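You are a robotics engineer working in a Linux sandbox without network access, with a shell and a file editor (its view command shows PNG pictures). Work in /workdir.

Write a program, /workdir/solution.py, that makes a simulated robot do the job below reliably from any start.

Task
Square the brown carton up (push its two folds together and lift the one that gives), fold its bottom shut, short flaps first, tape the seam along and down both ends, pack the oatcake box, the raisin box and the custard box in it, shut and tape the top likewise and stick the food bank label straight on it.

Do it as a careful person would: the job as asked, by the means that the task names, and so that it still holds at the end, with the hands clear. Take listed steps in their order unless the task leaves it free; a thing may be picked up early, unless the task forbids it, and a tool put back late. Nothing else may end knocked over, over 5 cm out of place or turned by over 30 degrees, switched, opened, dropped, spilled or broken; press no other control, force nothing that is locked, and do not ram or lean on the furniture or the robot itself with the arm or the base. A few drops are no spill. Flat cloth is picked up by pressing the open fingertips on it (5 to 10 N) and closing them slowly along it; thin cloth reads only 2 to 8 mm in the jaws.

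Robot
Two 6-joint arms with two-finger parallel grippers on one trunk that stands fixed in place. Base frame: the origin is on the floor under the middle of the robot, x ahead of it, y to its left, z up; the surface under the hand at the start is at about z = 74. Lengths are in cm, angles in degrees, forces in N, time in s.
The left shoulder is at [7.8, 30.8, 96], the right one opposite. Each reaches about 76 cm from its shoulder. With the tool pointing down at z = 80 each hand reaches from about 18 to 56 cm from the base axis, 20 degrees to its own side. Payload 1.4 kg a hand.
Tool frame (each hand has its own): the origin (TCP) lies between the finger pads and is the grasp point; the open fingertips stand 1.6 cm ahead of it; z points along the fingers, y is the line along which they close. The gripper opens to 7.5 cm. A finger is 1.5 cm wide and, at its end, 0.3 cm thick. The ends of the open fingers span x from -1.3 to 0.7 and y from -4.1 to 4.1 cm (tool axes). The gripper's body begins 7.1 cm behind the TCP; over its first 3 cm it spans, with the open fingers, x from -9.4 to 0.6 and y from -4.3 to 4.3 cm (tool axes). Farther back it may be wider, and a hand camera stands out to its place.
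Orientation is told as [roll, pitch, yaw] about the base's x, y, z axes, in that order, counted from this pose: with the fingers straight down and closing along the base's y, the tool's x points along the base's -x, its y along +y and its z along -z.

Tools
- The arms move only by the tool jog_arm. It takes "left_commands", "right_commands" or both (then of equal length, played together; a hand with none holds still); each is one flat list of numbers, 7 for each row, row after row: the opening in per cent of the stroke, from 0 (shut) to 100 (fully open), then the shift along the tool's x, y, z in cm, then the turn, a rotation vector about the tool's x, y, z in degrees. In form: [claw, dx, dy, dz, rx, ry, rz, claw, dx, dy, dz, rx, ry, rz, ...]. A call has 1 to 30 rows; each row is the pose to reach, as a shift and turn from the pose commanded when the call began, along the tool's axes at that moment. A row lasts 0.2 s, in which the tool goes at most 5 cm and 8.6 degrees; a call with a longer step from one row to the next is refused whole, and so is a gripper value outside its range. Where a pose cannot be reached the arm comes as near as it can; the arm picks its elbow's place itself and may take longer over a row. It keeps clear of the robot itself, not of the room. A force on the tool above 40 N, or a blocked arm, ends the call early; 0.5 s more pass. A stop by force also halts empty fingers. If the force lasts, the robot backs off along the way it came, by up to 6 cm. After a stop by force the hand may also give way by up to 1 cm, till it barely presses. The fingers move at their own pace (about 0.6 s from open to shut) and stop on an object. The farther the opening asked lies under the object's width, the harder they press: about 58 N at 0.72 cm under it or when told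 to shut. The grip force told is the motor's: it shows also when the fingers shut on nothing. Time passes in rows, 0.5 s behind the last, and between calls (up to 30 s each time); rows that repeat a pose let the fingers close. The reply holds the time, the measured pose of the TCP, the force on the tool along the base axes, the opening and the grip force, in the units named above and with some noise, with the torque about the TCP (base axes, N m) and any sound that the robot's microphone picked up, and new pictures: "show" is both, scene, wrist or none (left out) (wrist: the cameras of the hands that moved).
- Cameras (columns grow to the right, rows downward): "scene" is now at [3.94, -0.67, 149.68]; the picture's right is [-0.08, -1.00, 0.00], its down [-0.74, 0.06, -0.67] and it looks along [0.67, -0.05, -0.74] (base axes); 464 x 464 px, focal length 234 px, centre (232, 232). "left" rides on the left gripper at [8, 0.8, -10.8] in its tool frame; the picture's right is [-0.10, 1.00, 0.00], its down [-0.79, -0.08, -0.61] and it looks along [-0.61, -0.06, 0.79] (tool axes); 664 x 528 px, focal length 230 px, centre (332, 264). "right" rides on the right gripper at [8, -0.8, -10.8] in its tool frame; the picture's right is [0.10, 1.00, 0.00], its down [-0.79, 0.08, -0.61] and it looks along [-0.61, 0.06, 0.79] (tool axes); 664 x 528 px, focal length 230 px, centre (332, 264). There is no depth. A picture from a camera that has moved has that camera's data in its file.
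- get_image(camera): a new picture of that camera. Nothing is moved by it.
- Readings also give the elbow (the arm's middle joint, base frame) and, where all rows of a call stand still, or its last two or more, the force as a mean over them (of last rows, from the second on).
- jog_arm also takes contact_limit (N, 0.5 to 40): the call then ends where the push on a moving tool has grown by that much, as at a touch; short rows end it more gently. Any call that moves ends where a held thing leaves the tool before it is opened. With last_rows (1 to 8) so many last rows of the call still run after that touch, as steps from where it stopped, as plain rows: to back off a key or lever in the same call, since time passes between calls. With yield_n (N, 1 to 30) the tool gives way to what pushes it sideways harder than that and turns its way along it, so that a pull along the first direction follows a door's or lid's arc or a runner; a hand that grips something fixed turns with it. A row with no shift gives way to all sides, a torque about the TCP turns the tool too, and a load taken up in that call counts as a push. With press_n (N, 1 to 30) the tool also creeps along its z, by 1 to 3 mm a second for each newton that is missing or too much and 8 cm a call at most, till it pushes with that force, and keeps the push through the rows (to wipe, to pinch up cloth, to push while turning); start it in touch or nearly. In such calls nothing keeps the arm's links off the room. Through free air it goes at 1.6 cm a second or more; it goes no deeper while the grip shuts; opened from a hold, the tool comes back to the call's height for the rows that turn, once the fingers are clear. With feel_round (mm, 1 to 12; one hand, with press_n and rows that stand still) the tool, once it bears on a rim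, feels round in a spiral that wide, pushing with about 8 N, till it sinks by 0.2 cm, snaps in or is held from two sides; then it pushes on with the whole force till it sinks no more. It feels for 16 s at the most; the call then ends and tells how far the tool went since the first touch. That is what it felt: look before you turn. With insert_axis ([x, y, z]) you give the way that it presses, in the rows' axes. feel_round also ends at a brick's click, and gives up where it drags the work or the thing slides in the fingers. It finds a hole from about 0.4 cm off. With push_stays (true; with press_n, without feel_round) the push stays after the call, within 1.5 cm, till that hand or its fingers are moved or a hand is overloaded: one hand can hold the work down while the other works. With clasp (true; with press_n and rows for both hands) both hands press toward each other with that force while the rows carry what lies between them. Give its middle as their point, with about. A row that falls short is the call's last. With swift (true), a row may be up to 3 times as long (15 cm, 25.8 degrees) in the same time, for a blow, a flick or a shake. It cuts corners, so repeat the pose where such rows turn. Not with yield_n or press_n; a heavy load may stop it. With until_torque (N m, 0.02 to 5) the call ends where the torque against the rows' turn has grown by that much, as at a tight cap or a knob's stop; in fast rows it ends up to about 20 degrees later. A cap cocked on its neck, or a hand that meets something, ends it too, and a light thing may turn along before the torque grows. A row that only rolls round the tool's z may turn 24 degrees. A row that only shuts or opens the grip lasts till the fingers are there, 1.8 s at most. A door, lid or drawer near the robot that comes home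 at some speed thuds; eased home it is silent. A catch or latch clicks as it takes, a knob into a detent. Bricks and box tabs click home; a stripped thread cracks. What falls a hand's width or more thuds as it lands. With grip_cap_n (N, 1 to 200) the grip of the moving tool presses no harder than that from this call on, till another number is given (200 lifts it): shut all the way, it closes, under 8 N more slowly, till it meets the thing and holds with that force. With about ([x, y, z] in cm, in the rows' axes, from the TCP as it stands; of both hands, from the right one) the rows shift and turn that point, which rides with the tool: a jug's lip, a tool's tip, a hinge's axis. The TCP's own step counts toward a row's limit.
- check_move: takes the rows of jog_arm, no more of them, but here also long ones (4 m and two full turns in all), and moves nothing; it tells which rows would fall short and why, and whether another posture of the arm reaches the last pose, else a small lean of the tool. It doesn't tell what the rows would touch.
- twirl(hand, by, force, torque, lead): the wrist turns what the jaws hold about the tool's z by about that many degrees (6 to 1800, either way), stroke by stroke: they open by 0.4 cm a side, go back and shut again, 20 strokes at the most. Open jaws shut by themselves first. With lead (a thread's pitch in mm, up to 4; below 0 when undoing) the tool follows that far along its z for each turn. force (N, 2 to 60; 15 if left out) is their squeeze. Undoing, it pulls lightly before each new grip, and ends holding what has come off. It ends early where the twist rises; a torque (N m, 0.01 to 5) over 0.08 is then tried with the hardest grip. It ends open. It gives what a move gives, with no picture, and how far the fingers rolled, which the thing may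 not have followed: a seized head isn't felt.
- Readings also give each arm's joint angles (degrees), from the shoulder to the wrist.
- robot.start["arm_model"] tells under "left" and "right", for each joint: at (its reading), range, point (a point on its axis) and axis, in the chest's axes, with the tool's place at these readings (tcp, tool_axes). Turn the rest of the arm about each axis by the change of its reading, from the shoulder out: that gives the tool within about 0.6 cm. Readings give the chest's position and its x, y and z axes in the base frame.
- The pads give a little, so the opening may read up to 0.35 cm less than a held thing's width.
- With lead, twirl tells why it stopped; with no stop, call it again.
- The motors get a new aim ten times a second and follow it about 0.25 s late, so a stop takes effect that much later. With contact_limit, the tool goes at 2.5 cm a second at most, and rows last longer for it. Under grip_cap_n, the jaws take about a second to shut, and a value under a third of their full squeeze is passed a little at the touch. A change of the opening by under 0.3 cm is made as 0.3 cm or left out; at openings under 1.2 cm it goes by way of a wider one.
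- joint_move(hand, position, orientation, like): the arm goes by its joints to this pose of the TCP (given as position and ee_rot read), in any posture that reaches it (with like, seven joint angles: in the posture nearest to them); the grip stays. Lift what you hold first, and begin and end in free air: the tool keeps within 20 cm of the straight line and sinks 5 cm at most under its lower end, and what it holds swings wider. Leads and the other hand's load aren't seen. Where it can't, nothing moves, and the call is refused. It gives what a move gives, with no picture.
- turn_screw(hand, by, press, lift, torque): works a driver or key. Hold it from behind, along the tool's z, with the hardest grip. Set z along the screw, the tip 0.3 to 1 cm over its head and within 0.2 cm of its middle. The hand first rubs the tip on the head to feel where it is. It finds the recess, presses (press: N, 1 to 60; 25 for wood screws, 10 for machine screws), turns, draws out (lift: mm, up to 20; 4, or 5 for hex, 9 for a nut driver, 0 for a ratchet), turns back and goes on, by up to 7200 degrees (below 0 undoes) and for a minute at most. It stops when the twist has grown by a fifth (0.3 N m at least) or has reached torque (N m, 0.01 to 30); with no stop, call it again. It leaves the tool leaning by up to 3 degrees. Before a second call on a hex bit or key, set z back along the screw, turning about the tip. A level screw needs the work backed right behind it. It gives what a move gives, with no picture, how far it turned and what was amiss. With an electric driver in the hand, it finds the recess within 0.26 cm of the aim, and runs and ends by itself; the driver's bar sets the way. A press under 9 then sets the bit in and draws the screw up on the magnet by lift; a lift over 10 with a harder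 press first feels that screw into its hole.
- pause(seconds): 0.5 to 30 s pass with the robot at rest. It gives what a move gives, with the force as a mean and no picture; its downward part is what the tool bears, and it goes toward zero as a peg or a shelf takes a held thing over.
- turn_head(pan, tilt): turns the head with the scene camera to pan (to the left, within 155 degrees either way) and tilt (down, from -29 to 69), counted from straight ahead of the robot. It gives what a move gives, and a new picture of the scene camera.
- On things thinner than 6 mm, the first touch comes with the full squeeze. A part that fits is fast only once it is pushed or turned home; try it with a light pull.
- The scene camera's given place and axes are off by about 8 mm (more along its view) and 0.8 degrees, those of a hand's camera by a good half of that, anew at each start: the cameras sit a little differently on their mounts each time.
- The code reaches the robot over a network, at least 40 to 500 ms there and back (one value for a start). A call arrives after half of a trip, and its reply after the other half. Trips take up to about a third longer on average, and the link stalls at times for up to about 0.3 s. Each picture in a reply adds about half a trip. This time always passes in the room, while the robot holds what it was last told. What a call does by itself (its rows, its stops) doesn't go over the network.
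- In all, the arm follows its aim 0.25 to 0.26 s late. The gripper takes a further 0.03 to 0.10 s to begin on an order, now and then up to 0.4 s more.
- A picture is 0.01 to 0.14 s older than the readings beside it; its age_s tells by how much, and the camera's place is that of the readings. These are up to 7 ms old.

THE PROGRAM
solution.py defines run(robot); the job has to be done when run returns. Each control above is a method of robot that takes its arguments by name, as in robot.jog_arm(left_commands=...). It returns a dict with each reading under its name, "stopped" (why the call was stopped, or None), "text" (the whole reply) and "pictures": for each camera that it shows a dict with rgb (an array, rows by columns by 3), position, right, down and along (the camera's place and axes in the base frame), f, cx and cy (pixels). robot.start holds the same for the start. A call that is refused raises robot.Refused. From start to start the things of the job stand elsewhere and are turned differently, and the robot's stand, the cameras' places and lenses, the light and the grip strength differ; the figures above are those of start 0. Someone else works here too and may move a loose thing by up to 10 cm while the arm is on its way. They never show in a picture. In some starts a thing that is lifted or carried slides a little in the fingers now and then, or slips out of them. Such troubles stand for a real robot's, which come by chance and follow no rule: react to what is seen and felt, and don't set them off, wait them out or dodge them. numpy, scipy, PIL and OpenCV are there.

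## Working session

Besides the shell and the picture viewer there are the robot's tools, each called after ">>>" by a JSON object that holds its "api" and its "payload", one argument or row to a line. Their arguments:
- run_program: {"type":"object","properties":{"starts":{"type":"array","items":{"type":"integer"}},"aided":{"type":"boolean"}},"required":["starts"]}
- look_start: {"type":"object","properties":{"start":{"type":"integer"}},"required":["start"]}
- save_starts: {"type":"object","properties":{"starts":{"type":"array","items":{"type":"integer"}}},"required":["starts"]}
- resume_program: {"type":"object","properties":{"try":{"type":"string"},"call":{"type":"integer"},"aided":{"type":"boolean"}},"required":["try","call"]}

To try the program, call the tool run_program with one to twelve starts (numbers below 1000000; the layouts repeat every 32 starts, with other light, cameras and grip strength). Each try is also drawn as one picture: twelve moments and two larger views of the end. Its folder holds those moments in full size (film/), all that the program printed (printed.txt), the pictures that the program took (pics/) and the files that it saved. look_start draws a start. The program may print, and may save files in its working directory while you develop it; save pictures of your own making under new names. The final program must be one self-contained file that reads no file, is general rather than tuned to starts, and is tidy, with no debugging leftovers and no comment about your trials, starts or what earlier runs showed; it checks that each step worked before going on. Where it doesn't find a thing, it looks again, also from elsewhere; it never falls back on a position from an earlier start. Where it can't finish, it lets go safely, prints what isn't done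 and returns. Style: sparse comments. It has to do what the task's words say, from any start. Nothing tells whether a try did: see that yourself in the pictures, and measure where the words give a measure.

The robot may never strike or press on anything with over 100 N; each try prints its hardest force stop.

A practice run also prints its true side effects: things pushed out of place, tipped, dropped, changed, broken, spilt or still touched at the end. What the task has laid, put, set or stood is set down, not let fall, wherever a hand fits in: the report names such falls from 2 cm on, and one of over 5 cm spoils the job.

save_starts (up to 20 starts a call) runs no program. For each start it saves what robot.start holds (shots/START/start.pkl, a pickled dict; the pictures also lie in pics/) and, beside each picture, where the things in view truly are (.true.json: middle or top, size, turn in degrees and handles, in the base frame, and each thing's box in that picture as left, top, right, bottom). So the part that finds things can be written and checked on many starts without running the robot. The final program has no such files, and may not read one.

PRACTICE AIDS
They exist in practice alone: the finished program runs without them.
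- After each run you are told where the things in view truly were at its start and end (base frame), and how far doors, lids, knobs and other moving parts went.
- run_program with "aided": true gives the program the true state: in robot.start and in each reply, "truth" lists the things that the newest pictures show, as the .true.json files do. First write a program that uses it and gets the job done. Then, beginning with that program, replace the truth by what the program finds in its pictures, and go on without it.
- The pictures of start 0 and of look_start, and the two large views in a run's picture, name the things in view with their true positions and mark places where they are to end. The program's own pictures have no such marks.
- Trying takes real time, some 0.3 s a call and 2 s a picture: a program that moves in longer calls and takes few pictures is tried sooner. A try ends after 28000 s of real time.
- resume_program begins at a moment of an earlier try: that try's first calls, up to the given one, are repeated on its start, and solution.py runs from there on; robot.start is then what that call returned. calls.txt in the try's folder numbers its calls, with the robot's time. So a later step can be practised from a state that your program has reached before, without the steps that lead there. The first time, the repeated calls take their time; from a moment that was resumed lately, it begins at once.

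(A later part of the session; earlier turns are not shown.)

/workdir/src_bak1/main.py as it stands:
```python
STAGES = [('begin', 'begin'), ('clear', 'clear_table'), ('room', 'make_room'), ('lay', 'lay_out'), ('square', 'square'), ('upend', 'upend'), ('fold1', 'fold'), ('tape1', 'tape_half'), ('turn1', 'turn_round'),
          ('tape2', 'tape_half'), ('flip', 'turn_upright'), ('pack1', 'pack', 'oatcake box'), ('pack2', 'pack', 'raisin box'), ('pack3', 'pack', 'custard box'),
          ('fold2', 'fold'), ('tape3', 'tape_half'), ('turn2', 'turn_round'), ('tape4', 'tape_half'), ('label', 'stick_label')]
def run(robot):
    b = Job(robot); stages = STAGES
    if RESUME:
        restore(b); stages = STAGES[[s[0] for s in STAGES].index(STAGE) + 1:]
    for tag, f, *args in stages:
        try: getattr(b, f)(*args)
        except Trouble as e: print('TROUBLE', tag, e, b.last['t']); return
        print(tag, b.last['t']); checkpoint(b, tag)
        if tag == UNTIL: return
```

```bash
cd /workdir && wc -l src/*.py && cat src/job.py
```

```text
  214 src/bot.py
   52 src/dev.py
  339 src/eyes.py
   67 src/fake.py
  745 src/job.py
  173 src/kin.py
   12 src/main.py
  156 src/poses.py
   22 src/x1.py
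 1780 total


# ---------------------------------------------------------------- looking and recovering

class Worker(Body):
    def __init__(self, robot):
        super().__init__(robot)
        self.table = Block((65, -10, TABLE - 10), 0, (90, 150, 10))
        self.things, self.packed, self.put_down = {}, [], None
        self.form, self.hinge = FLAT_FORM, UPTURNED
        self.label = self.gun_home = self.feeder_home = None
        pictures = robot.start['pictures']
        self.white = {hand: table_shade(View(pictures[hand]))[1] for hand in HANDS}
        self.mount = {hand: find_hand_mount(pictures[hand], self.white[hand], self.arm[hand]) for hand in HANDS}

    def blocks(self, *without):
        return [self.table] + [b for name, b in self.things.items() if name not in without]

    def slack(self, hand, aims, *without):
        """The least room, in cm, that these aims leave to the joints' limits and to things not meant to be touched."""
        least = np.inf
        for aim in aims:
            q, margin = aim.joints(hand)
            if margin < 0:
                return margin - 10
            s = balls(hand, q, (aim.grip or 0) * 0.075)
            asked = balls(hand, q + give(hand, q, aim.p, aim.f)) if aim.f.any() else s
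            least = min(least, margin / 3, off_plate(s), off_plate(asked), *(b.gap(s) for b in self.blocks(*without)[1:]))
        return least

    def go(self, left=None, right=None, **options):
        if not self.move(left, right, **options):
            raise Trouble('an arm was stopped')

    def one(self, hand, aims, **options):
        self.go(**{hand: aims}, **options)

    def both(self, aims, **options):
        self.go(*map(aims, HANDS), **options)

    def wait(self, seconds):
        self.take(self.robot.pause(seconds=seconds))

    def look(self):
        view = View(self.robot.get_image(camera='scene')['pictures']['scene'], self.mount['scene'])
        arms = np.vstack([self.shape(h, ik(h, arm.p, arm.R)[0]) for h, arm in self.arm.items()])
        self.sight = Sight(view, table_shade(view)[0], arms)
        return self.sight

    def peer(self, hand):
        """A look through a hand's camera, with the dark fingers left out."""
        sight = Sight(View(self.robot.get_image(camera=hand)['pictures'][hand], self.mount[hand]), self.white[hand])
        sight.seen = 1 - cv2.dilate(cv2.medianBlur(fingers(sight.shade), 15), KERNEL)
        return sight

    def seek(self, name, finder):
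        """Finds a thing in the newest picture, or else from other places."""
        found = finder(self.sight)
        for pan, tilt in ((25, 62), (-25, 62)):
            if found is None:
                self.take(self.robot.turn_head(pan=pan, tilt=tilt))
                found = finder(self.look())
                self.take(self.robot.turn_head(**HEAD))
        for hand in HANDS:
            if found is None:
                self.travel(**{hand: LOOKOUT[hand]})
                found = finder(self.peer(hand))
                self.rest()
        if found is None:
            raise Trouble(f'the {name} is not to be seen as it should be')
        return found

    def survey(self):
        self.rest()
        self.look()
        for name in BOXES:
            if name not in self.packed:
                self.things[name] = self.seek(name, lambda sight: sight.box(name, self.top))
        self.things['gun'] = self.seek('tape gun', lambda sight: sight.gun(self.top))
        self.find_label(self.label is None)
        note(self, 'survey')

    def find_label(self, needed):
        def finder(sight):
            return sight.label(Block((self.edge + 36, self.side - 50, TABLE), 0, (36, 100, 5)))

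        self.label = self.seek('label', finder) if needed else finder(self.sight) or self.label
        self.things['feeder'] = Block(self.label.at(1.4), self.label.yaw, (14.2, 12, 7.6))

    def likeliest(self, sight, forms):
        fits = [(sight.card(self.top, self.things.get('gun'), form), form) for form in forms]
        return max((f for f in fits if f[0] and f[0].fit > 0.88), key=lambda f: f[0].fit, default=None)

    def find_carton(self, *forms):
        """Surveys the table and finds the carton in the form it last had, or in the likeliest of those given."""
        self.survey()
        self.things['carton'], self.form = self.seek('carton', lambda sight: self.likeliest(sight, forms or [self.form]))
        note(self, 'carton')
        return self.things['carton']

    def expect(self, place, form=None):
        self.form = form or self.form
        self.things['carton'] = Block(place.foot, place.yaw, self.form.size)

    def unmoved(self, name, old, new, within):
        note(self, 'unmoved', name, new and (new.foot - old.foot)[:2], new and round(wrap(new.yaw - old.yaw, 180), 1), getattr(new, 'fit', ''))
        if new is None or norm(new.foot - old.foot) > within or abs(wrap(new.yaw - old.yaw, 180)) > 5 * within:
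            raise Trouble(f'the {name} has moved')
        return new

    def confirm_carton(self):
        carton = self.things['carton']
        self.unmoved('carton', carton, self.look().card(self.top, self.things.get('gun'), self.form, carton), 1.6)

    def back_off(self):
        """Sets down what a hand still holds and takes both hands clear."""
        for hand, arm in self.arm.items():
            if arm.width < 1 and arm.held is not None:
                arm.held = arm.load = self.put_down = None
            way, arm.way_out = arm.way_out, []
            if not way and norm(arm.p - REST[hand].p) > 4:
                grip = arm.grip if arm.held is not None or arm.grip < 5 and arm.width < 0.15 else min(100, arm.width / 0.075 + 30)
                here = Aim(arm.p, arm.R, TCP, grip=grip)
                backward = -arm.R[:, 2] * (arm.held is None)
                options = [here.but(by) for by in (backward * 5 + Z * 3, backward * 2 + Z * 5, Z * 5, Z * 2)]
                way = [here, next((aim for aim in options if self.slack(hand, [aim], *self.things) > 0), here)]
            if way:
                self.move(**{hand: way}, step=1.2)
        put_down, self.put_down = self.put_down, None
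        if put_down:
            put_down()

    def attempt(self, step, *args, tries=4):
        for left in reversed(range(tries)):
            try:
                return step(*args)
            except Trouble as trouble:
                print(f'{step.__name__}: {trouble}')
                self.back_off()
                if not left:
                    raise


# ---------------------------------------------------------------- the job

class Job(Worker):
    def begin(self):
        self.rest()
        self.mount['scene'] = find_mount(self.take(self.robot.turn_head(**HEAD))['pictures']['scene'])
        self.edge, self.side = self.look().table()
        self.top = Block((self.edge + 26, self.side - 63, TABLE), 0, (52, 126, 5))
        self.find_carton()

    def make_room(self):
        """Eases the label feeder back a little where it leaves the carton too little room."""
        for _ in range(3):
            self.find_carton()
            label, self.feeder_home = self.label, self.feeder_home or self.label
            by = min(56 - self.things['feeder'].corners()[:, 0].min(), 3.7 - norm(label.foot - self.feeder_home.foot))
            if by < 0.7:
                return
            ways = [(hand, [label_aim(label, hand, depth, -4.5, 0, tilt) for depth in (-2, 1, 2.4)]) for hand in HANDS for tilt in (60, 52)]
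            hand, way = max(ways, key=lambda way: min(self.slack(*way, 'feeder'), 3))
            self.travel(**{hand: way[0]})
            self.one(hand, way[1])
            self.steady(hand)
            self.one(hand, way[2].but(f=label.W @ X * 3), step=0.6)
            start, push = self.arm[hand].point(), 3
            while push < 24 and (moved := (self.arm[hand].point() - start) @ label.W @ X) < by - 0.4:
                push += 2 * (moved < 0.6) + 0.8
                self.one(hand, way[2].but(label.W @ X * moved, f=label.W @ X * push), step=0.5)
                note(self, 'feeder', 'food bank label', moved, push)
            self.one(hand, way[:2][::-1], step=1.5)

    @property
    def spot(self):
        """Where the carton is worked on."""
        limit = self.things['feeder'].corners()[:, 0].min() - 15
        return Block((max(min(39, limit), self.edge + 9), -1, TABLE), 0, self.form.size)

    # ------------------------------------------------------------ boxes

    def grasps(self, name, options):
        box, rated = self.things[name], []
        for grasp in options:
            aims = [box_aim(box, grasp, up, 100) for up in (0, 5)]
            if min(aim.joints('left')[1] for aim in aims) > 3:
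                room = min(self.slack('left', aims[:1], name), 0.5)
                rated.append((abs(grasp[0]) * 3 + abs(grasp[1]) / 2 + abs(grasp[2]) * 2 - room * 25, room, grasp))
        return [grasp for _, room, grasp in sorted(rated) if room > -0.8]

    def lift_box(self, name, grasp):
        box = self.things[name]
        self.travel(box_aim(box, grasp, 5, 100))
        self.go(box_aim(box, grasp, 3.2))
        box = blend(box, self.unmoved(name, box, self.peer('left').box(name, Block(box.foot, 0, (24, 24, 4))), 2.4), 0.9)
        self.go(box_aim(box, grasp, 2.8))
        self.steady('left')
        self.go(box_aim(box, grasp), step=1)
        if self.left.p[2] > self.left.aim.point(TCP)[2] + 1:
            raise Trouble(f'a finger came down on the {name}')
        self.go(box_aim(box, grasp, grip=0), hold=5, grip_cap_n=12)
        note(self, 'box', name, self.left.width)
        if abs(self.left.width - box.size[1]) > 0.7:
            raise Trouble(f'missed the {name}')
        del self.things[name]
        aim = self.left.aim
        along = aim.R.T @ box.W
        self.left.held = np.array([[*(aim.at + along @ A(x, 0, 2)), 3] for x in np.linspace(-1, 1, 3) * (box.size[0] / 2 - 2)])
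        self.left.load, self.put_down = (1.2, aim.at), lambda: self.set_box(name, box, grasp)
        self.go(box_aim(box, grasp, 5.5), step=2)

    def release(self, by):
        self.left.held = self.left.load = self.put_down = None
        self.go(self.left.aim.but(grip=min(100, (self.left.width + by) / 0.075)), hold=3)

    def set_box(self, name, place, grasp):
        self.travel(box_aim(place, grasp, 5.5))
        self.go([box_aim(place, grasp, 1.5), box_aim(place, grasp, -0.2)], step=1.2)
        self.release(1.7)
        self.things[name] = place
        self.go(box_aim(place, grasp, 5))

    def parking(self, name, grasp, handy):
        """A free place at the left for a box held so; if handy, one where an upright hand can take it again."""
        box, level = self.things[name], (grasp[0], grasp[1], 0, grasp[3])
        others = self.blocks(name)[1:] + [Block((50, -16.5, TABLE), 0, (70, 80, 5))]
        places = [Block((x, y, TABLE), yaw, box.size) for x in np.arange(max(self.edge + 4.5, 27), 64, 1.5)
                  for y in np.arange(self.side - 4.5, 28, -1) for yaw in (0, 90, 180, -90)]
        for place in sorted(places, key=lambda b: b.foot[0] - b.foot[1] + abs(wrap(b.yaw - box.yaw)) / 40):
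            rim = place.rim()
            if rim[:, 0].min() < self.edge + 1.5 or rim[:, 1].max() > self.side - 1.5 or min(b.gap(rim) for b in others) < 2.7:
                continue
            slack = [self.slack('left', [box_aim(place, g, up, 97) for up in (0, 5.5)], name)
                     for g in (level, (0, 0, 0, 0), (0, 0, 0, 180))]
            if slack[0] > 0.5 and (not handy or max(slack[1:]) > 0.5):
                return place, level
        return None

    def park(self, name):
        options = [(shift, pitch, side, turn) for turn in (0, 180) for shift in (0, 2, -2)
                   for pitch in range(-50, 51, 10) for side in (0, 8, -8, 16, -16, 24, -24)]
        for handy, grasp in product((True, False), self.grasps(name, options)[:6]):
            found = self.parking(name, grasp, handy)
            if found:
                self.lift_box(name, grasp)
                self.set_box(name, *found)
                return True
        return False

    def clear_table(self):
        zone = Block((38, -14.5, TABLE), 0, (46, 80, 5))
        for _ in range(6):
            self.find_carton()
            names = [name for name in BOXES if name in self.things and zone.gap(self.things[name].rim()) < 0]
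            if not names:
                return
            if not any(self.park(name) for name in sorted(names, key=lambda name: -self.things[name].foot[1])):
                break
        raise Trouble('no way to move the boxes aside')

    # ------------------------------------------------------------ squaring up

    def opening_slack(self, flat):
        swept = Block(flat.at(0, 6), flat.yaw, (25.2, 49.4, 15))
        room = min(spacing(b, swept) for name, b in self.things.items() if name != 'carton')
        room = min(room, flat.at(-14, 6)[0] - self.edge, flat.corners()[:, 0].min() - self.edge + 2)
        if room < 0:
            return room - 3
        tube = Block(flat.at(0, 7.6), flat.yaw, TUBE)
        left = [pin_aim(flat, x, 0, (0, 0, -f)) for x, f in ((-1.6, 0), (-1.6, 11), (1, 22))]
        right = [raise_aim(flat, 0.2, a, out) for a, out in ((0, 2.5), (45, 0), (90, 0), (140, 0))]
        right += [upend_aim(tube, 0, *more, grip=100) for more in ((45, -2.5), (27, 2.5, 0))]
        return min(room, self.slack('left', left, 'carton'), self.slack('right', right, 'carton'))

    def flat_place(self, flat):
        places = [Block((x, y, TABLE), yaw, FLAT) for x in np.arange(35, 54, 1.0) for y in range(-26, -3, 2) for yaw in range(-20, 21, 5)]
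        places.sort(key=lambda b: norm(b.foot - flat.foot) + abs(b.yaw - flat.yaw) / 6 + abs(b.yaw) / 4 + abs(b.foot[1] + 13) / 3)
        best = -np.inf, None
        for place in places:
            best = max(best, (self.opening_slack(place), place), key=lambda b: b[0])
            if best[0] > 1.5:
                break
        return best

    def drag(self, flat, place):
        self.travel(*(drag_aim(flat, h, 6) for h in HANDS))
        self.confirm_carton()
        self.both(lambda h: drag_aim(flat, h, 0.2), step=1.5)
        z = {h: self.arm[h].point()[2] - TABLE for h in HANDS}
        way = [blend(flat, place, t) for t in np.linspace(0, 1, 5)]
        pull = {h: unit(drag_aim(place, h, 0).p - drag_aim(flat, h, 0).p + 1e-3) * 3 - Z * 6 for h in HANDS}
        self.both(lambda h: [drag_aim(flat, h, z[h], -Z * 6)] + [drag_aim(b, h, z[h], pull[h]) for b in way], step=1.2)
        self.both(lambda h: [drag_aim(place, h, z[h], -Z * 3), drag_aim(place, h, z[h]), drag_aim(place, h, 6)])
        self.expect(place)

    def lay_out(self):
        """Slides the flat carton to where both hands can open it."""
        for _ in range(3):
            flat = self.things['carton']
< truncated lines 312-469 >
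...rue):
        """Brings fingertips onto flaps; aims gives their poses by how far off the card they are."""
        self.travel(**aims(3))
        if confirm:
            self.confirm_carton()
        self.go(**aims(1.5))
        self.steady(*aims(0))
        self.go(**aims(0), step=1)

    def crease(self, carton, long, hands, angles):
        """Folds flaps, matching the fingers' push to how far they lag; a hand that presses on the carton braces it."""
        braces = {h: arm.aim for h, arm in self.arm.items() if h not in hands and arm.aim.f.any()}
        push, down = 5.5 if long else 4, dict.fromkeys(hands, 0)
        for angle in angles:
            for _ in range(5):
                aims = {h: flap_aim(carton, self.hinge, h, long, angle, 0, push, down[h]) for h in hands}
                sideways = sum(aim.f for aim in aims.values()) * (0.6, 0.6, 0)
                self.go(**aims, **{h: aim.but(f=aim.f - sideways) for h, aim in braces.items()}, step=1)
                off = {h: self.arm[h].point(aim.at) - aim.p for h, aim in aims.items()}
                lag = np.mean([flap_axes(carton, h, long, angle)[0] @ off[h] for h in hands])
                note(self, 'crease' if long else 'crs', angle, round(lag, 2), round(push, 1), A(*down.values()))
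                push = np.clip(push + 1.8 * lag, 2, 10 if long else 7)
                for h in hands:
                    down[h] = np.clip(down[h] + 1.5 * (off[h][2] - lag * sin(angle)), -2, 3)
                if lag < 0.45:
                    break
            if abs(lag) > 2:
                raise Trouble('a flap does not follow the finger')

    def leave_flaps(self, carton, long, angles):
        self.go(**{h: [flap_aim(carton, self.hinge, h, long, a, 1.5) for a in np.linspace(angle - 12, 45, 5)] for h, angle in angles.items()}, step=1.5)

    def fold_short(self):
        """Bends the short flaps well past level, so that they stay down; boxes inside stop the right one."""
        carton, before = self.position(), self.form
        deep = ['left'] if self.packed else HANDS
        self.touch_flaps(lambda out: {h: flap_aim(carton, self.hinge, h, False, 0, out) for h in HANDS})
        self.crease(carton, False, HANDS, (14, 24, 34, 46, 60, 75, 92))
        self.crease(carton, False, deep, (110, 130, 148))
        self.wait(4)
        self.leave_flaps(carton, False, {h: 148 if h in deep else 92 for h in HANDS})
        self.both(lambda h: flap_aim(carton, self.hinge, h, False, 40, 4), step=2)
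        note(self, 'short')
        self.find_carton(standing(self.hinge, 90, 0), before)
        if self.form is before:
            raise Trouble('a short flap still stands')

    def fold_long(self):
        def flaps(*hands):
            return lambda out: {h: flap_aim(carton, self.hinge, h, True, 0, out) for h in hands}

        def short(*more):
            return flap_aim(carton, self.hinge, 'right', False, *more).but(carton.W @ X * 2.2)

        carton, before, angles = self.position(), self.form, (12, 18, 24, 30, 36, 43, 50, 58, 66, 74, 82, 90)
        if self.packed:
            self.touch_flaps(lambda out: {**flaps('left')(out), 'right': short(45, out)})
            self.go(right=[short(70, 0, 2), short(95, 0, 11)], step=1)
            self.crease(carton, True, ['left'], angles[:8])
            self.go(right=[short(85), short(50, 3), short(30, 5)], step=1.5)
            self.crease(carton, True, ['left'], angles[8:])
            self.go(flap_aim(carton, self.hinge, 'left', True, 90, 0, 11))
            self.touch_flaps(flaps('right'), False)
            self.crease(carton, True, ['right'], angles)
        else:
            self.touch_flaps(flaps(*HANDS))
            self.crease(carton, True, HANDS, angles)
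        self.both(lambda h: flap_aim(carton, self.hinge, h, True, 90, 0, 9))
        self.wait(4)
        self.leave_flaps(carton, True, dict.fromkeys(HANDS, 90))
        self.go(self.left.aim.but((0, 3, 4)), self.right.aim.but((-1, -6, 3)))
        note(self, 'short')
        self.expect(carton, standing(self.hinge, 90, 53))
        self.find_carton(self.form, before)
        if self.form is before:
            raise Trouble('a long flap still stands')

    def hold(self, carton):
        """Presses both long flaps shut under the left hand's open jaws."""
        above = carton.size[2] - self.hinge
        self.travel(hold_aim(carton, self.hinge, above + 3))
        self.confirm_carton()
        self.steady('left')
        self.go([hold_aim(carton, self.hinge, min(z, above), f) for z, f in ((4, 0), (2, 3), (0.4, 8), (0.4, 13))], step=1)
        note(self, 'held')
        if abs(self.left.point()[2] - self.left.aim.p[2]) > 1.3:
            raise Trouble('the flaps do not lie flat')
        self.things['carton'] = Block(carton.foot, carton.yaw, (*carton.size[:2], self.hinge + 0.3))

    # ------------------------------------------------------------ tape

    def confirm_gun(self, gun):
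        return self.unmoved('tape gun', gun, self.peer('right').gun(Block(gun.at(6), 0, (36, 36, 6))), 2.5)

    def swivel_gun(self, to):
        gun = self.things['gun']
        self.travel(right=swivel_aim(gun, 8, 100))
        self.confirm_gun(gun)
        self.go(right=swivel_aim(gun), step=2)
        self.go(right=swivel_aim(gun, 0, 0), hold=3, grip_cap_n=200)
        if not 1.5 < self.right.width < 3.6:
            raise Trouble('missed the tape gun')
        self.go(right=[swivel_aim(blend(gun, to, t), 0.5) for t in (0, 0.5, 1)] + [swivel_aim(to)], step=1, turn=3)
        self.go(right=swivel_aim(to, 0, 100), hold=2)
        self.go(right=swivel_aim(to, 8))
        self.things['gun'] = to
        self.survey()

    def gun_slack(self, gun):
        return self.slack('right', [gun_aim(gun, up) for up in (0, 8)], 'gun')

    def gun_station(self, gun):
        """The nearest place for the gun where the hand can take it the way it tapes with."""
        places = [Gun(gun.foot + (x, y, 0), yaw) for x, y, yaw in product(range(-10, 7, 2), range(-10, 11, 2), range(20, 61, 5))]
        others = self.blocks('gun')[1:] + [Block(self.spot.foot, 0, (40, 54, 10))]
        for place in sorted(places, key=lambda g: norm(g.at(9.5) - gun.at(9.5)) + abs(g.yaw - gun.yaw) / 6):
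            if place.at(-9)[0] > self.edge and self.gun_slack(place) > 3.5 and min(b.gap(place.rim()) for b in others) > 2:
                return place
        raise Trouble('no place to take the tape gun from')

    def ready_gun(self):
        self.survey()
        self.gun_home = self.gun_home or self.things['gun']
        for _ in range(2):
            if self.gun_slack(self.things['gun']) < 1:
                self.swivel_gun(self.gun_station(self.things['gun']))

    def stow_gun(self):
        """Leaves the gun as it was found."""
        for _ in range(3):
            self.survey()
            gun, home = self.things['gun'], self.gun_home
            if norm(gun.at(9.5) - home.at(9.5)) < 2 and abs(gun.yaw - home.yaw) < 10:
                return
            self.swivel_gun(home)
        raise Trouble('the tape gun is not back in its place')

    def take_gun(self):
        gun = self.things['gun']
        self.travel(right=gun_aim(gun, 8))
        self.go(right=gun_aim(gun, 3.5))
        seen = self.confirm_gun(gun)
        self.go(right=gun_aim(seen, 3))
        self.steady('right')
        self.go(right=gun_aim(seen), step=1.2)
        self.go(right=gun_aim(seen, grip=0), hold=4, grip_cap_n=200)
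        note(self, 'gun', self.right.width)
        if not 1.5 < self.right.width < 3.6:
            raise Trouble('missed the tape gun')
        place = gun if self.gun_slack(gun) > 3 else self.gun_station(gun)
        del self.things['gun']
        self.right.held = np.column_stack([(GUN_BALLS[:, :3] - 2 * X) @ GUN_GRIP, GUN_BALLS[:, 3]])
        self.right.load, self.put_down = (4.5, GUN_GRIP.T @ X * 8), lambda: self.set_gun(place)
        self.go(right=gun_aim(gun, 10, 0), step=2)
        return place

    def set_gun(self, place):
        self.travel(right=gun_aim(place, 9, 0), step=3, turn=6)
        self.go(right=[gun_aim(place, 3, 0), gun_aim(place, 0.3, 0)], step=1.2)
        self.right.held = self.right.load = self.put_down = None
        self.go(right=gun_aim(place, 0, 0), step=1)
        self.go(right=gun_aim(place), hold=3)
        self.things['gun'] = place
        self.go(right=gun_aim(place, 8), step=2)

    def run_tape(self, carton):
        """Lays tape up the right end wall and along the seam to just past its middle."""
        def aim(*more):
            return roller_aim(carton, self.hinge, roller, *more)

        def where():
            return carton.W.T @ (self.right.point(roller) - carton.at(z=self.hinge))

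        roller = GUN_GRIP.T @ (ROLLER - 2 * X)
        self.travel(right=aim(-LONG - 6, -3), step=3, turn=6)
        self.steady('right')
        seen = self.look().roller(self.right.point(roller))
        note(self, 'roller', seen is not None and seen - self.right.point(roller))
        if seen is None:
            raise Trouble('the tape gun sits askew in the hand')
        roller = self.right.R.T @ (seen - self.right.p)
        self.go(right=aim(-LONG - 3.5, -5.5), step=1)
        self.steady('right')
        self.go(right=aim(-LONG + 0.3, -5.5), step=0.7, hold=1)
        wall = where()[1]
        note(self, 'wall', where())
        self.right.way_out = [aim(-LONG - 5, 0), aim(-LONG - 6, 5)]
        self.go(right=[aim(wall, -5.5, 4), aim(wall, -1, 4)], step=0.7)
        for z in np.arange(-0.4, 4.5, 0.6):
            self.go(right=aim(wall, z, 4), step=0.7)
            note(self, 'up', round(z, 1), where())
            if where()[1] > wall + 1.1:
                break
        else:
            raise Trouble('the roller did not get over the edge')
        self.right.way_out, top = [], where()[2]
        self.go(right=[aim(wall + 3, top, 0, -2), aim(wall + 2.2, top, 0, -4.5), aim(wall + 14.2, top, 0.5, -4.5)], step=0.7)
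        note(self, 'top', where())
        self.go(right=[aim(wall + 14.2, top), aim(wall + 13, top + 4), aim(wall + 4, top + 6)], step=1.2)

    def tape_end(self, second):
        self.ready_gun()
        carton = self.position(taped_end=second)
        self.hold(carton)
        place = self.take_gun()
        self.run_tape(carton)
        self.set_gun(place)
        self.go([hold_aim(carton, self.hinge, 0.4), hold_aim(carton, self.hinge, 5)], step=1.2)
        self.travel(REST['left'], inspect_aim(carton, self.hinge))
        down = self.peer('right').tape_down(carton, self.hinge)
        carton = self.find_carton(standing(self.hinge, 90, 90), self.form)
        along = min(self.sight.taped(carton, self.hinge + 0.3, side) for side in (-1, 1)[:1 + second])
        note(self, 'taped', along, down)
        if along < 0.9 or down < 3:
            raise Trouble('the tape does not cover the seam and the end')
        self.expect(carton, standing(self.hinge, 90, 90))

    # ------------------------------------------------------------ packing

    def pack(self, name):
        hold = pack_way(self.position(), BOXES[name], len(self.packed))[0]
        options = [(*hold, 0, turn) for turn in (0, 180)]
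        if not self.grasps(name, options) and self.park(name):
            self.position()
        if not self.grasps(name, options):
            raise Trouble(f'no hold on the {name}')
        carton = self.things['carton']
        aims = pack_way(carton, BOXES[name], len(self.packed))[1]
        self.lift_box(name, self.grasps(name, options)[0])
        self.travel(aims[0], step=3)
        self.steady('left')
        self.confirm_carton()
        for i, aim in enumerate(aims[1:]):
            self.left.way_out = aims[i::-1]
            self.go(aim, step=1.2)
            note(self, 'pack', name)
        self.release(1)
        self.go(aims[-2::-1], step=1.5)
        self.left.way_out = []
        note(self, 'pack', name)
        if not self.peer('left').patches(name, Block(carton.foot, carton.yaw, (15, 22, 8)), 8, 2):
            raise Trouble(f'the {name} is not in the carton')
        self.packed.append(name)

    # ------------------------------------------------------------ label

    def stick_label(self):
        carton = self.position()
        self.find_label(True)
        label = self.label
        hand, other = 'left', 'right'
        tilt = 55
        self.travel(**{hand: label_aim(label, hand, -4, 2, tilt=tilt)})
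        self.one(hand, label_aim(label, hand, -1.5, tilt=tilt))
        self.steady(hand)
        self.one(hand, label_aim(label, hand, 1.5, tilt=tilt), step=1, show='both')
        self.one(hand, label_aim(label, hand, 1.5, 1, 0, tilt), hold=6, grip_cap_n=15, show='both')
        note(self, 'pinch', 'food bank label')
        self.one(hand, [label_aim(label, hand, 1, 4, 0, tilt), label_aim(label, hand, -4, 13, 0, tilt)], step=1.5, show='both')
        note(self, 'peeled', 'food bank label')
        self.arm[hand].held = np.array([[0, -SIDE[hand] * 0, z, 4] for z in (4, 8.5)], float)
        self.travel(**{hand: stick_aim(carton, hand, -3, 11)}, show='both')
        self.steady(hand)
        note(self, 'over', 'food bank label')
        self.arm[hand].held = None
        self.one(hand, [stick_aim(carton, hand, -9.7 * (1 - cos(a)), 0.6 + 9.7 * sin(a)) for a in (48, 36, 24, 12, 0)], step=0.8, show='both')
        note(self, 'laid', 'food bank label')
        self.travel(**{other: rub_aim(carton, other, 0, 4, 5)})
        self.one(other, [rub_aim(carton, other, 0, y, up, f) for y, up, f in ((3.8, 0, 0), (3.8, 0, 6), (3.8, 1, 0), (0.3, 1.5, 0), (0.3, 0, 0), (0.3, 0, 9))], step=1)
        self.one(hand, stick_aim(carton, hand, 0.3, 1.2, 20), hold=3)
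        self.one(hand, [stick_aim(carton, hand, 4.5, 1.2, 20), stick_aim(carton, hand, 12, 6, 20)], step=0.8)
        note(self, 'free', 'food bank label')
        for y in (-3.8, 0, 3.8):
            self.one(other, [rub_aim(carton, other, x, y, up, f) for x in (-2.2, 2.2) for up, f in ((1.5, 0), (0, 0), (0, 6), (0, 0), (1.5, 0))], step=1.5)
        self.one(other, rub_aim(carton, other, 0, 6, 6))
        self.survey()
        note(self, 'done', 'food bank label')

    def plan(self):
        def shut(end):
            return [(f'fold the {end} short flaps', self.fold_short), (f'fold the {end} long flaps', self.fold_long),
                    (f'tape one end of the {end}', self.tape_end, False), (f'tape the other end of the {end}', self.tape_end, True)]

        return [('find the things', self.begin), ('clear the table', self.clear_table), ('make room', self.make_room),
                ('square the carton up', self.square_up), ('stand it on end', self.stand_up, UPTURNED, TUBE_FORM), *shut('bottom'),
                ('tip it over', self.topple), ('stand it upright', self.stand_up, UPRIGHT, LYING_FORM),
                *((f'pack the {name}', self.pack, name) for name in BOXES), *shut('top'),
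                ('stick the label on', self.stick_label), ('put the tape gun back', self.stow_gun)]
```

```bash
cd /workdir && cat src/poses.py && cat mk.py && cat src/main.py && cat src/dev.py
```

```text
# ---------------------------------------------------------------- the things, and the hands' poses on them

TABLE = 74.0
LONG, WIDE, WALL, FLAP = 11.2, 7.7, 10.1, 7.5
FLAT, TUBE, LYING = A(25.2, 37.4, 1.3), A(25.2, 22.8, 15.8), A(17.9, 22.8, 15.8)
UPTURNED, UPRIGHT = 17.7, 10.6
BOXES = {'oatcake box': A(13, 5.6, 4), 'raisin box': A(10, 5.4, 3.6), 'custard box': A(11, 5.5, 4.2)}
LABEL, FEEDER = A(11.4, 7.6, 7.5), A(11.8, 12, 7.5)
GUN_GRIP = frame(A(cos(60), 0, -sin(60)), A(1, 0, 1))
HEAD = {'pan': 0, 'tilt': 69}
LOOKOUT = {hand: Aim((30, 36 * s, 108), lean(-35 * s, 12), TCP, grip=100) for hand, s in SIDE.items()}
HUB, ROLLER = A(12.8, 2.7, 0), A(23.4, -3.4, 0)
GUN_BALLS = np.array([[-4, 0, 0, 2.2], [0, 0, 0, 2.2], [4, 0, 0, 2.2], [*HUB, 5.6], [18, -1, 0, 3.5], [*ROLLER, 2]])


class Gun(Block):
    """The tape gun lying on its side, told by the middle of its handle."""

    def __init__(self, foot, yaw):
        super().__init__(foot, yaw, (0, 0, 0))

    def rim(self):
        return np.array([[*self.at(x, y, 2.9), r] for x, y, _, r in GUN_BALLS])

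    def gap(self, s):
        return apart(self.rim(), s)


def eased(hand, aim):
    """The aim with the tool leant outward just as far as the arm needs."""
    axis = unit(np.cross(aim.p - A(6, 30 * SIDE[hand], 0), Z))
    leant = (aim.but(R=rotv(axis * tilt) @ aim.R) for tilt in range(0, 46, 3))
    return next((a for a in leant if a.joints(hand)[1] > 3), aim)


def box_aim(box, grasp, up=0, grip=None):
    """grasp: how far the jaws sit from the middle, and their pitch, side lean and turn on the box."""
    shift, pitch, side, turn = grasp
    W = box.W @ rotv(Z * turn)
    R = W @ rpy(side, pitch, 0)
    tcp = W @ A(shift, 0, box.size[2] - 0.4 - abs(side) / 40)
    return Aim(box.at(z=up), R, -R.T @ tcp, grip=grip)


def pack_way(carton, size, count):
    """The grasp for the first, second or third box, and the jaws' way down between the standing flaps."""
    z = size[2] + 0.3
    if count == 2:
        return (-2.2, 0), [eased('left', Aim(carton.at(-3.2, -2, z + up), carton.W @ DOWN, TCP)) for up in (20, 15, 11, 6.5, 3.7)]
    x, tilt = ((-3, 8), (3.6, -13))[count]
    way = [(0, 1.5, 25, 0), (0, 1.5, 15, 0), (0, 1.5, 9.2, 0), (0.8, -1.1, 9.2, 0), (0.9, -1.2, 7.2, 2), (1, -2.2, z + 1.8, 10), (1, -2.3, z + 0.4, 10)]
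    return (0, -10), [eased('left', Aim(carton.at(x * k, y, h), carton.W @ rotv(Y * tilt * k) @ lean(-90, pitch), TCP)) for k, y, h, pitch in way]


def drag_aim(flat, hand, z, f=(0, 0, 0)):
    return eased(hand, Aim(flat.at(-2, 14 * SIDE[hand], z), lean(-40, 25) if hand == 'left' else lean(15, 15), f=f, grip=0))


def pin_aim(flat, x, z, f=(0, 0, 0)):
    """The left fingertip between the two layers at the near edge, x deep."""
    pitch = np.interp(flat.at(-12.6, 6)[0], [26, 32], [16, 30])
    return Aim(flat.at(x - 12.6, 6, z), flat.W @ rotv(-Y * pitch) @ rotv(-X * 10) @ lean(0, 0, -90), f=flat.W @ A(*f), grip=0)


def raise_aim(flat, floor, angle, out=0, f=0):
    """The right fingertip on the fold that gives, with its wall raised to an angle."""
    up, r = np.interp(angle, [0, 20, 60, 90], [0, 0.8, 1.6, 0]), np.interp(angle, [60, 90], [15, 13.4])
    inward = A(0, sin(angle), cos(angle))
    p = A(np.interp(angle, [45, 100], [-10, 1.5]), -3.75 - r * cos(angle), floor + r * sin(angle))
    p -= inward * (0.35 + out) if angle > 60 else Y * out
    forward = np.interp(flat.at(-10, -18.7)[0], [30, 38], [0, 22])
    R = rotv(X * np.interp(angle, [0, 30, 80, 140], [48, 45, 25, 20])) @ lean(0, np.interp(angle, [30, 100], [forward, 2]))
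    return Aim(flat.at(*p), flat.W @ R, TIP + A(0, 0.35 * up, -up), flat.W @ (Y if angle < 90 else inward) * f, 0)


def upend_aim(lying, angle, pitch=None, depth=2.5, up=0.5, grip=0):
    """The right jaws round the upper near flap, with the carton tipped over its far edge by an angle."""
    length = lying.size[0]
    R = rotv(Y * (pitch or np.clip(angle, 27, 84))) @ frame(A(cos(30), sin(30), 0), A(sin(30), -cos(30), 0))
    return Aim(lying.at(length / 2, 0, up) + lying.W @ rotv(Y * angle) @ A(depth - length, -1.5, 15.4), lying.W @ R, TCP, grip=grip)


def flap_axes(carton, hand, long, angle):
    """A folding flap's outward normal, and the way from its crease to its edge."""
    out = carton.W @ (-X if long else Y) * SIDE[hand]
    return np.array([out * cos(angle) + Z * sin(angle), Z * cos(angle) - out * sin(angle)])


def flap_aim(carton, hinge, hand, long, angle, out=0, push=0, down=0):
    s, axes = SIDE[hand], flap_axes(carton, hand, long, angle)
    if long:
        p = carton.at(-s * WIDE, 2 * s - 1, hinge) + A(0.5 + out, np.interp(angle, [30, 90], [6, 5.5])) @ axes
        R, at = lean(0, np.interp(carton.foot[0], [36, 39], [54, 60])) if s > 0 else lean(91, 57), TIP
    else:
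        p = carton.at(0, s * LONG, hinge - 0.4) + A(0.3 + out, 5.5) @ axes
        R, at = lean(-s * 90, np.interp(angle, [0, 90, 135, 150], [50, 42, 28, 19])), TIP + X * 0.5 * (angle < 60)
    return Aim(p, carton.W @ R, at, -push * axes[0] - Z * down, 100 * (long and s > 0))


def hold_aim(carton, hinge, z, f=0):
    return Aim(carton.at(0, 6.5, hinge + z), carton.W @ lean(-90, 50), f=-Z * f, grip=100)


def swivel_aim(gun, up=0, grip=None):
    return eased('right', Aim(gun.at(2, 0, 2.9 + up), gun.W @ DOWN, TCP, grip=grip))


def gun_aim(gun, up=0, grip=100):
    return Aim(gun.at(2, 0, 2.9 + up), gun.W @ GUN_GRIP, TCP, grip=grip)


def roller_aim(carton, hinge, roller, y, z, fy=0, fz=0):
    R = rotv(-X * 8) @ np.column_stack([-Z, -Y, -X]) @ rotv(-Z * 9) @ GUN_GRIP
    return Aim(carton.at(0, y, hinge + z), carton.W @ R, roller, carton.W @ A(0, fy, fz), 0)


def inspect_aim(carton, hinge):
    return eased('right', Aim(carton.at(0, -LONG - 11, hinge + 3), carton.W @ lean(90, 55), TCP, grip=100))


def clasp_aim(centre, way, reach, hand, tilt, out=0, f=0, lift=0):
    """A shut fingertip on the wall whose normal heads `way` (the left hand's), or on the one opposite."""
    outward = SIDE[hand] * A(cos(way), sin(way), 0)
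    return Aim(centre + outward * (reach + 0.4 + out), lean(-SIDE[hand] * 74, tilt), TIP, -outward * f + Z * lift, 0)


def topple_aim(carton, edge, hand, angle, out=0, f=0):
    """A shut fingertip as a pivot on an end wall, with the carton tipped over its far edge by an angle."""
    s, k = SIDE[hand], np.interp(angle, [0, 40], [0, 1])
    W = rotv(Z * carton.yaw * (1 - k))
    p = carton.at(WIDE) * (1 - k) + edge * k + W @ rotv(Y * angle) @ A(-12.3, s * (LONG + 0.4 + out), 12)
    return Aim(p, W @ rotv(-Y * 12) @ rotv(-X * 42 * s) @ DOWN, f=-W @ Y * s * f, grip=0)


def label_aim(label, hand, depth, up=0, grip=40, tilt=68):
    return Aim(label.at(depth - 5.7, 0, 7.5 + up), label.W @ lean(0, tilt, 90 * SIDE[hand]), grip=grip)


def stick_aim(carton, hand, back, up, grip=0):
    s = SIDE[hand]
    return Aim(carton.at(0, s * (4 + back), UPRIGHT + 0.2 + up), carton.W @ lean(-90 * s, 55, 90 * s), grip=grip)


def rub_aim(carton, hand, x, y, up, f=0):
    s = SIDE[hand]
    return Aim(carton.at(x, s * y, UPRIGHT + 0.2 + up), carton.W @ lean(-90 * s, 40), f=-Z * f, grip=0)


def spacing(a, b):
    return min(a.gap(b.rim()), b.gap(a.rim()))


def blend(a, b, t):
    return Block(a.foot + (b.foot - a.foot) * t, a.yaw + wrap(b.yaw - a.yaw, 180) * t, a.size)
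import sys,glob,os,pickle,base64,subprocess
# mk.py [RUN@tag] [until=tag] [loud=a,b] [files...]
os.chdir('/workdir'); extra="RESUME = None\n"; opt=dict(until='',loud='',tries='2'); files=[]
for a in sys.argv[1:]:
    if '@' in a:
        run,tag=a.split('@'); d=[r for r in sorted(glob.glob('runs/*')) if os.path.basename(r).startswith(run)][0]
        raw=open(f'{d}/ck_{tag}.pkl','rb').read(); t=pickle.loads(raw)[0]
        calls=[l.split() for l in open(d+'/calls.txt') if l[0].isdigit()]
        n=min(calls,key=lambda c:abs(float(c[1])-t)); print('resume',os.path.basename(d),'call',n,t)
        extra=f"RESUME = {base64.b64encode(raw).decode()!r}\nSTAGE = {tag!r}\n"
    elif '=' in a: k,v=a.split('='); opt[k]=v
    else: files.append(a)
open('solution.py','w').write(''.join(open(f'src/{f}.py').read() for f in ['kin','bot','poses','eyes','dev','job','main']+files)+extra+f"TRIES = {opt['tries']}\nUNTIL = {opt['until']!r}\nLOUD = {tuple(opt['loud'].split(','))!r}\n")
subprocess.run(['python3','-m','py_compile','solution.py']); subprocess.run(['date'])

TAGS = 'begin clear room square upend short1 long1 tape1 tape2 topple upright pack1 pack2 pack3 short2 long2 tape3 tape4 label stow'.split()
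def run(robot):
    b = restore(robot) if RESUME else Job(robot); stages = list(zip(TAGS, b.plan()))
    if RESUME: stages = stages[TAGS.index(STAGE) + 1:]
    for tag, (_, f, *args) in stages:
        try: b.attempt(f, *args, tries=TRIES)
        except Trouble as e: print('TROUBLE', tag, e, b.last['t']); break
        out(f"== {tag} {b.last['t']}", False); checkpoint(b, tag)
        if tag == UNTIL: break
    print('END', tag, b.last['t'])
    if tag != 'stow': robot.get_image(camera='scene'); robot.turn_head(pan=150, tilt=-20)

import pickle, base64, sys, time
np.set_printoptions(precision=1, suppress=True, linewidth=200)
DRY = False; MOUNT27 = {'left': A(-0.16, 0.27, -0.78, 0, 0, 0), 'right': A(-0.44, -0.14, 0.09, 0, 0, 0)}; WHITE27 = {'left': A(175.4, 164.3, 152.7), 'right': A(200.3, 181.6, 166.)}
KNOWN = ('t:', 'left_', 'right_', 'chest', 'head', 'left joints', 'right joints', 'stops so far')
PTS = {'brown carton': (0, -7.7, 0), 'brown carton left wall': (11.2, 0, 0), 'brown carton right wall': (-11.2, 0, 0), 'brown carton back wall': (0, 7.7, 0)}
def flapstr(T): return ' '.join(''.join(w[0] for w in n.split()[2:]) + f"={t['now']:.0f}" for n, t in sorted(T.items()) if 'now' in t and abs(t['now']) > 1.5 and abs(t['now'] - 90) > 0.7 and n.split()[2:] not in (['back', 'wall'], ['right', 'wall']))
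FULL = open('full.txt', 'w'); _print = print
def out(s, loud=True):
    s = s.replace('  ', ' ').replace('[ ', '['); FULL.write(s + '\n'); FULL.flush()
    if loud: _print(s)
def print(*a): out(' '.join(map(str, a)))
def note(b, tag, *more):
    T = {t['name']: t for t in b.last.get('truth', [])}
    if tag == 'survey': more = [f"{k[:3]}{v.foot[:2]}{v.yaw:.0f}" for k, v in b.things.items() if k != 'carton']
    if tag == 'carton': c = b.things['carton']; more = [c.foot[:2], round(c.yaw, 1), f"h{c.size[2]:.1f} a{c.angle:.0f} fit{c.fit:.2f}"]
    s = f"[{tag} t{b.last['t']:.0f}] " + ' '.join(f"{m[:3]}{T[m]['centre']} y{T[m]['yaw']:.0f} t{T[m]['tilt']}" if isinstance(m, str) and m in T else f'{m:.2f}' if isinstance(m, float) else str(m) for m in more)
    for h, a in b.arm.items():
        if norm(a.aim.p - REST[h].p) > 1: s += f" {h[0].upper()}e{a.point(a.aim.at) - a.aim.p}"
    out(s + ' ' + flapstr(T), tag in LOUD)
LOUD = ()
_take = Body.take
def take(s, reply):
    for l in reply['text'].split('\n'):
        if l and not l.startswith(KNOWN): out(f"   ! t{reply['t']:.0f} " + l[:200], 'heard' not in l or 'thud' in l)
    return _take(s, reply)
Body.take = take
_standing = standing
def standing(*a): f = _standing(*a); f.key = a; return f
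def plain(v):
    if isinstance(v, Form): return {'__form': getattr(v, 'key', None) or next(k for k in ('FLAT_FORM', 'TUBE_FORM', 'LYING_FORM') if globals()[k] is v)}
    if isinstance(v, dict): return {k: plain(x) for k, x in v.items()}
    if isinstance(v, (list, tuple)): return type(v)(plain(x) for x in v)
    if type(v).__name__ in globals() and hasattr(v, '__dict__'): return {'__class': type(v).__name__, **plain({k: x for k, x in vars(v).items() if k not in ('sight', 'robot', 'last', 'left', 'right') and not k.startswith('_')})}
    return v
def build(v):
        if '__form' in v: k = v['__form']; return globals()[k] if isinstance(k, str) else standing(*k)
        d = {k: build(x) for k, x in v.items() if k != '__class'}
        if '__class' in v:
            o = object.__new__(globals()[v['__class']]); o.__dict__.update(d); return o
        return d
    if isinstance(v, (list, tuple)): return type(v)(build(x) for x in v)
    return v
def checkpoint(b, tag):
    if not DRY: pickle.dump((b.last['t'], plain(b), {k: v for k, v in b.last.items() if k != 'pictures'}), open(f'ck_{tag}.pkl', 'wb'))
def restore(robot):
    b = object.__new__(Job); b.robot = robot
    vars(b).update(vars(build(pickle.loads(base64.b64decode(RESUME))[1])))
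    b.left, b.right = b.arm['left'], b.arm['right']
    if not isinstance(b.mount, dict): b.mount = {'scene': b.mount, **MOUNT27}
    b.take(b.robot.start); b.look(); return b
```

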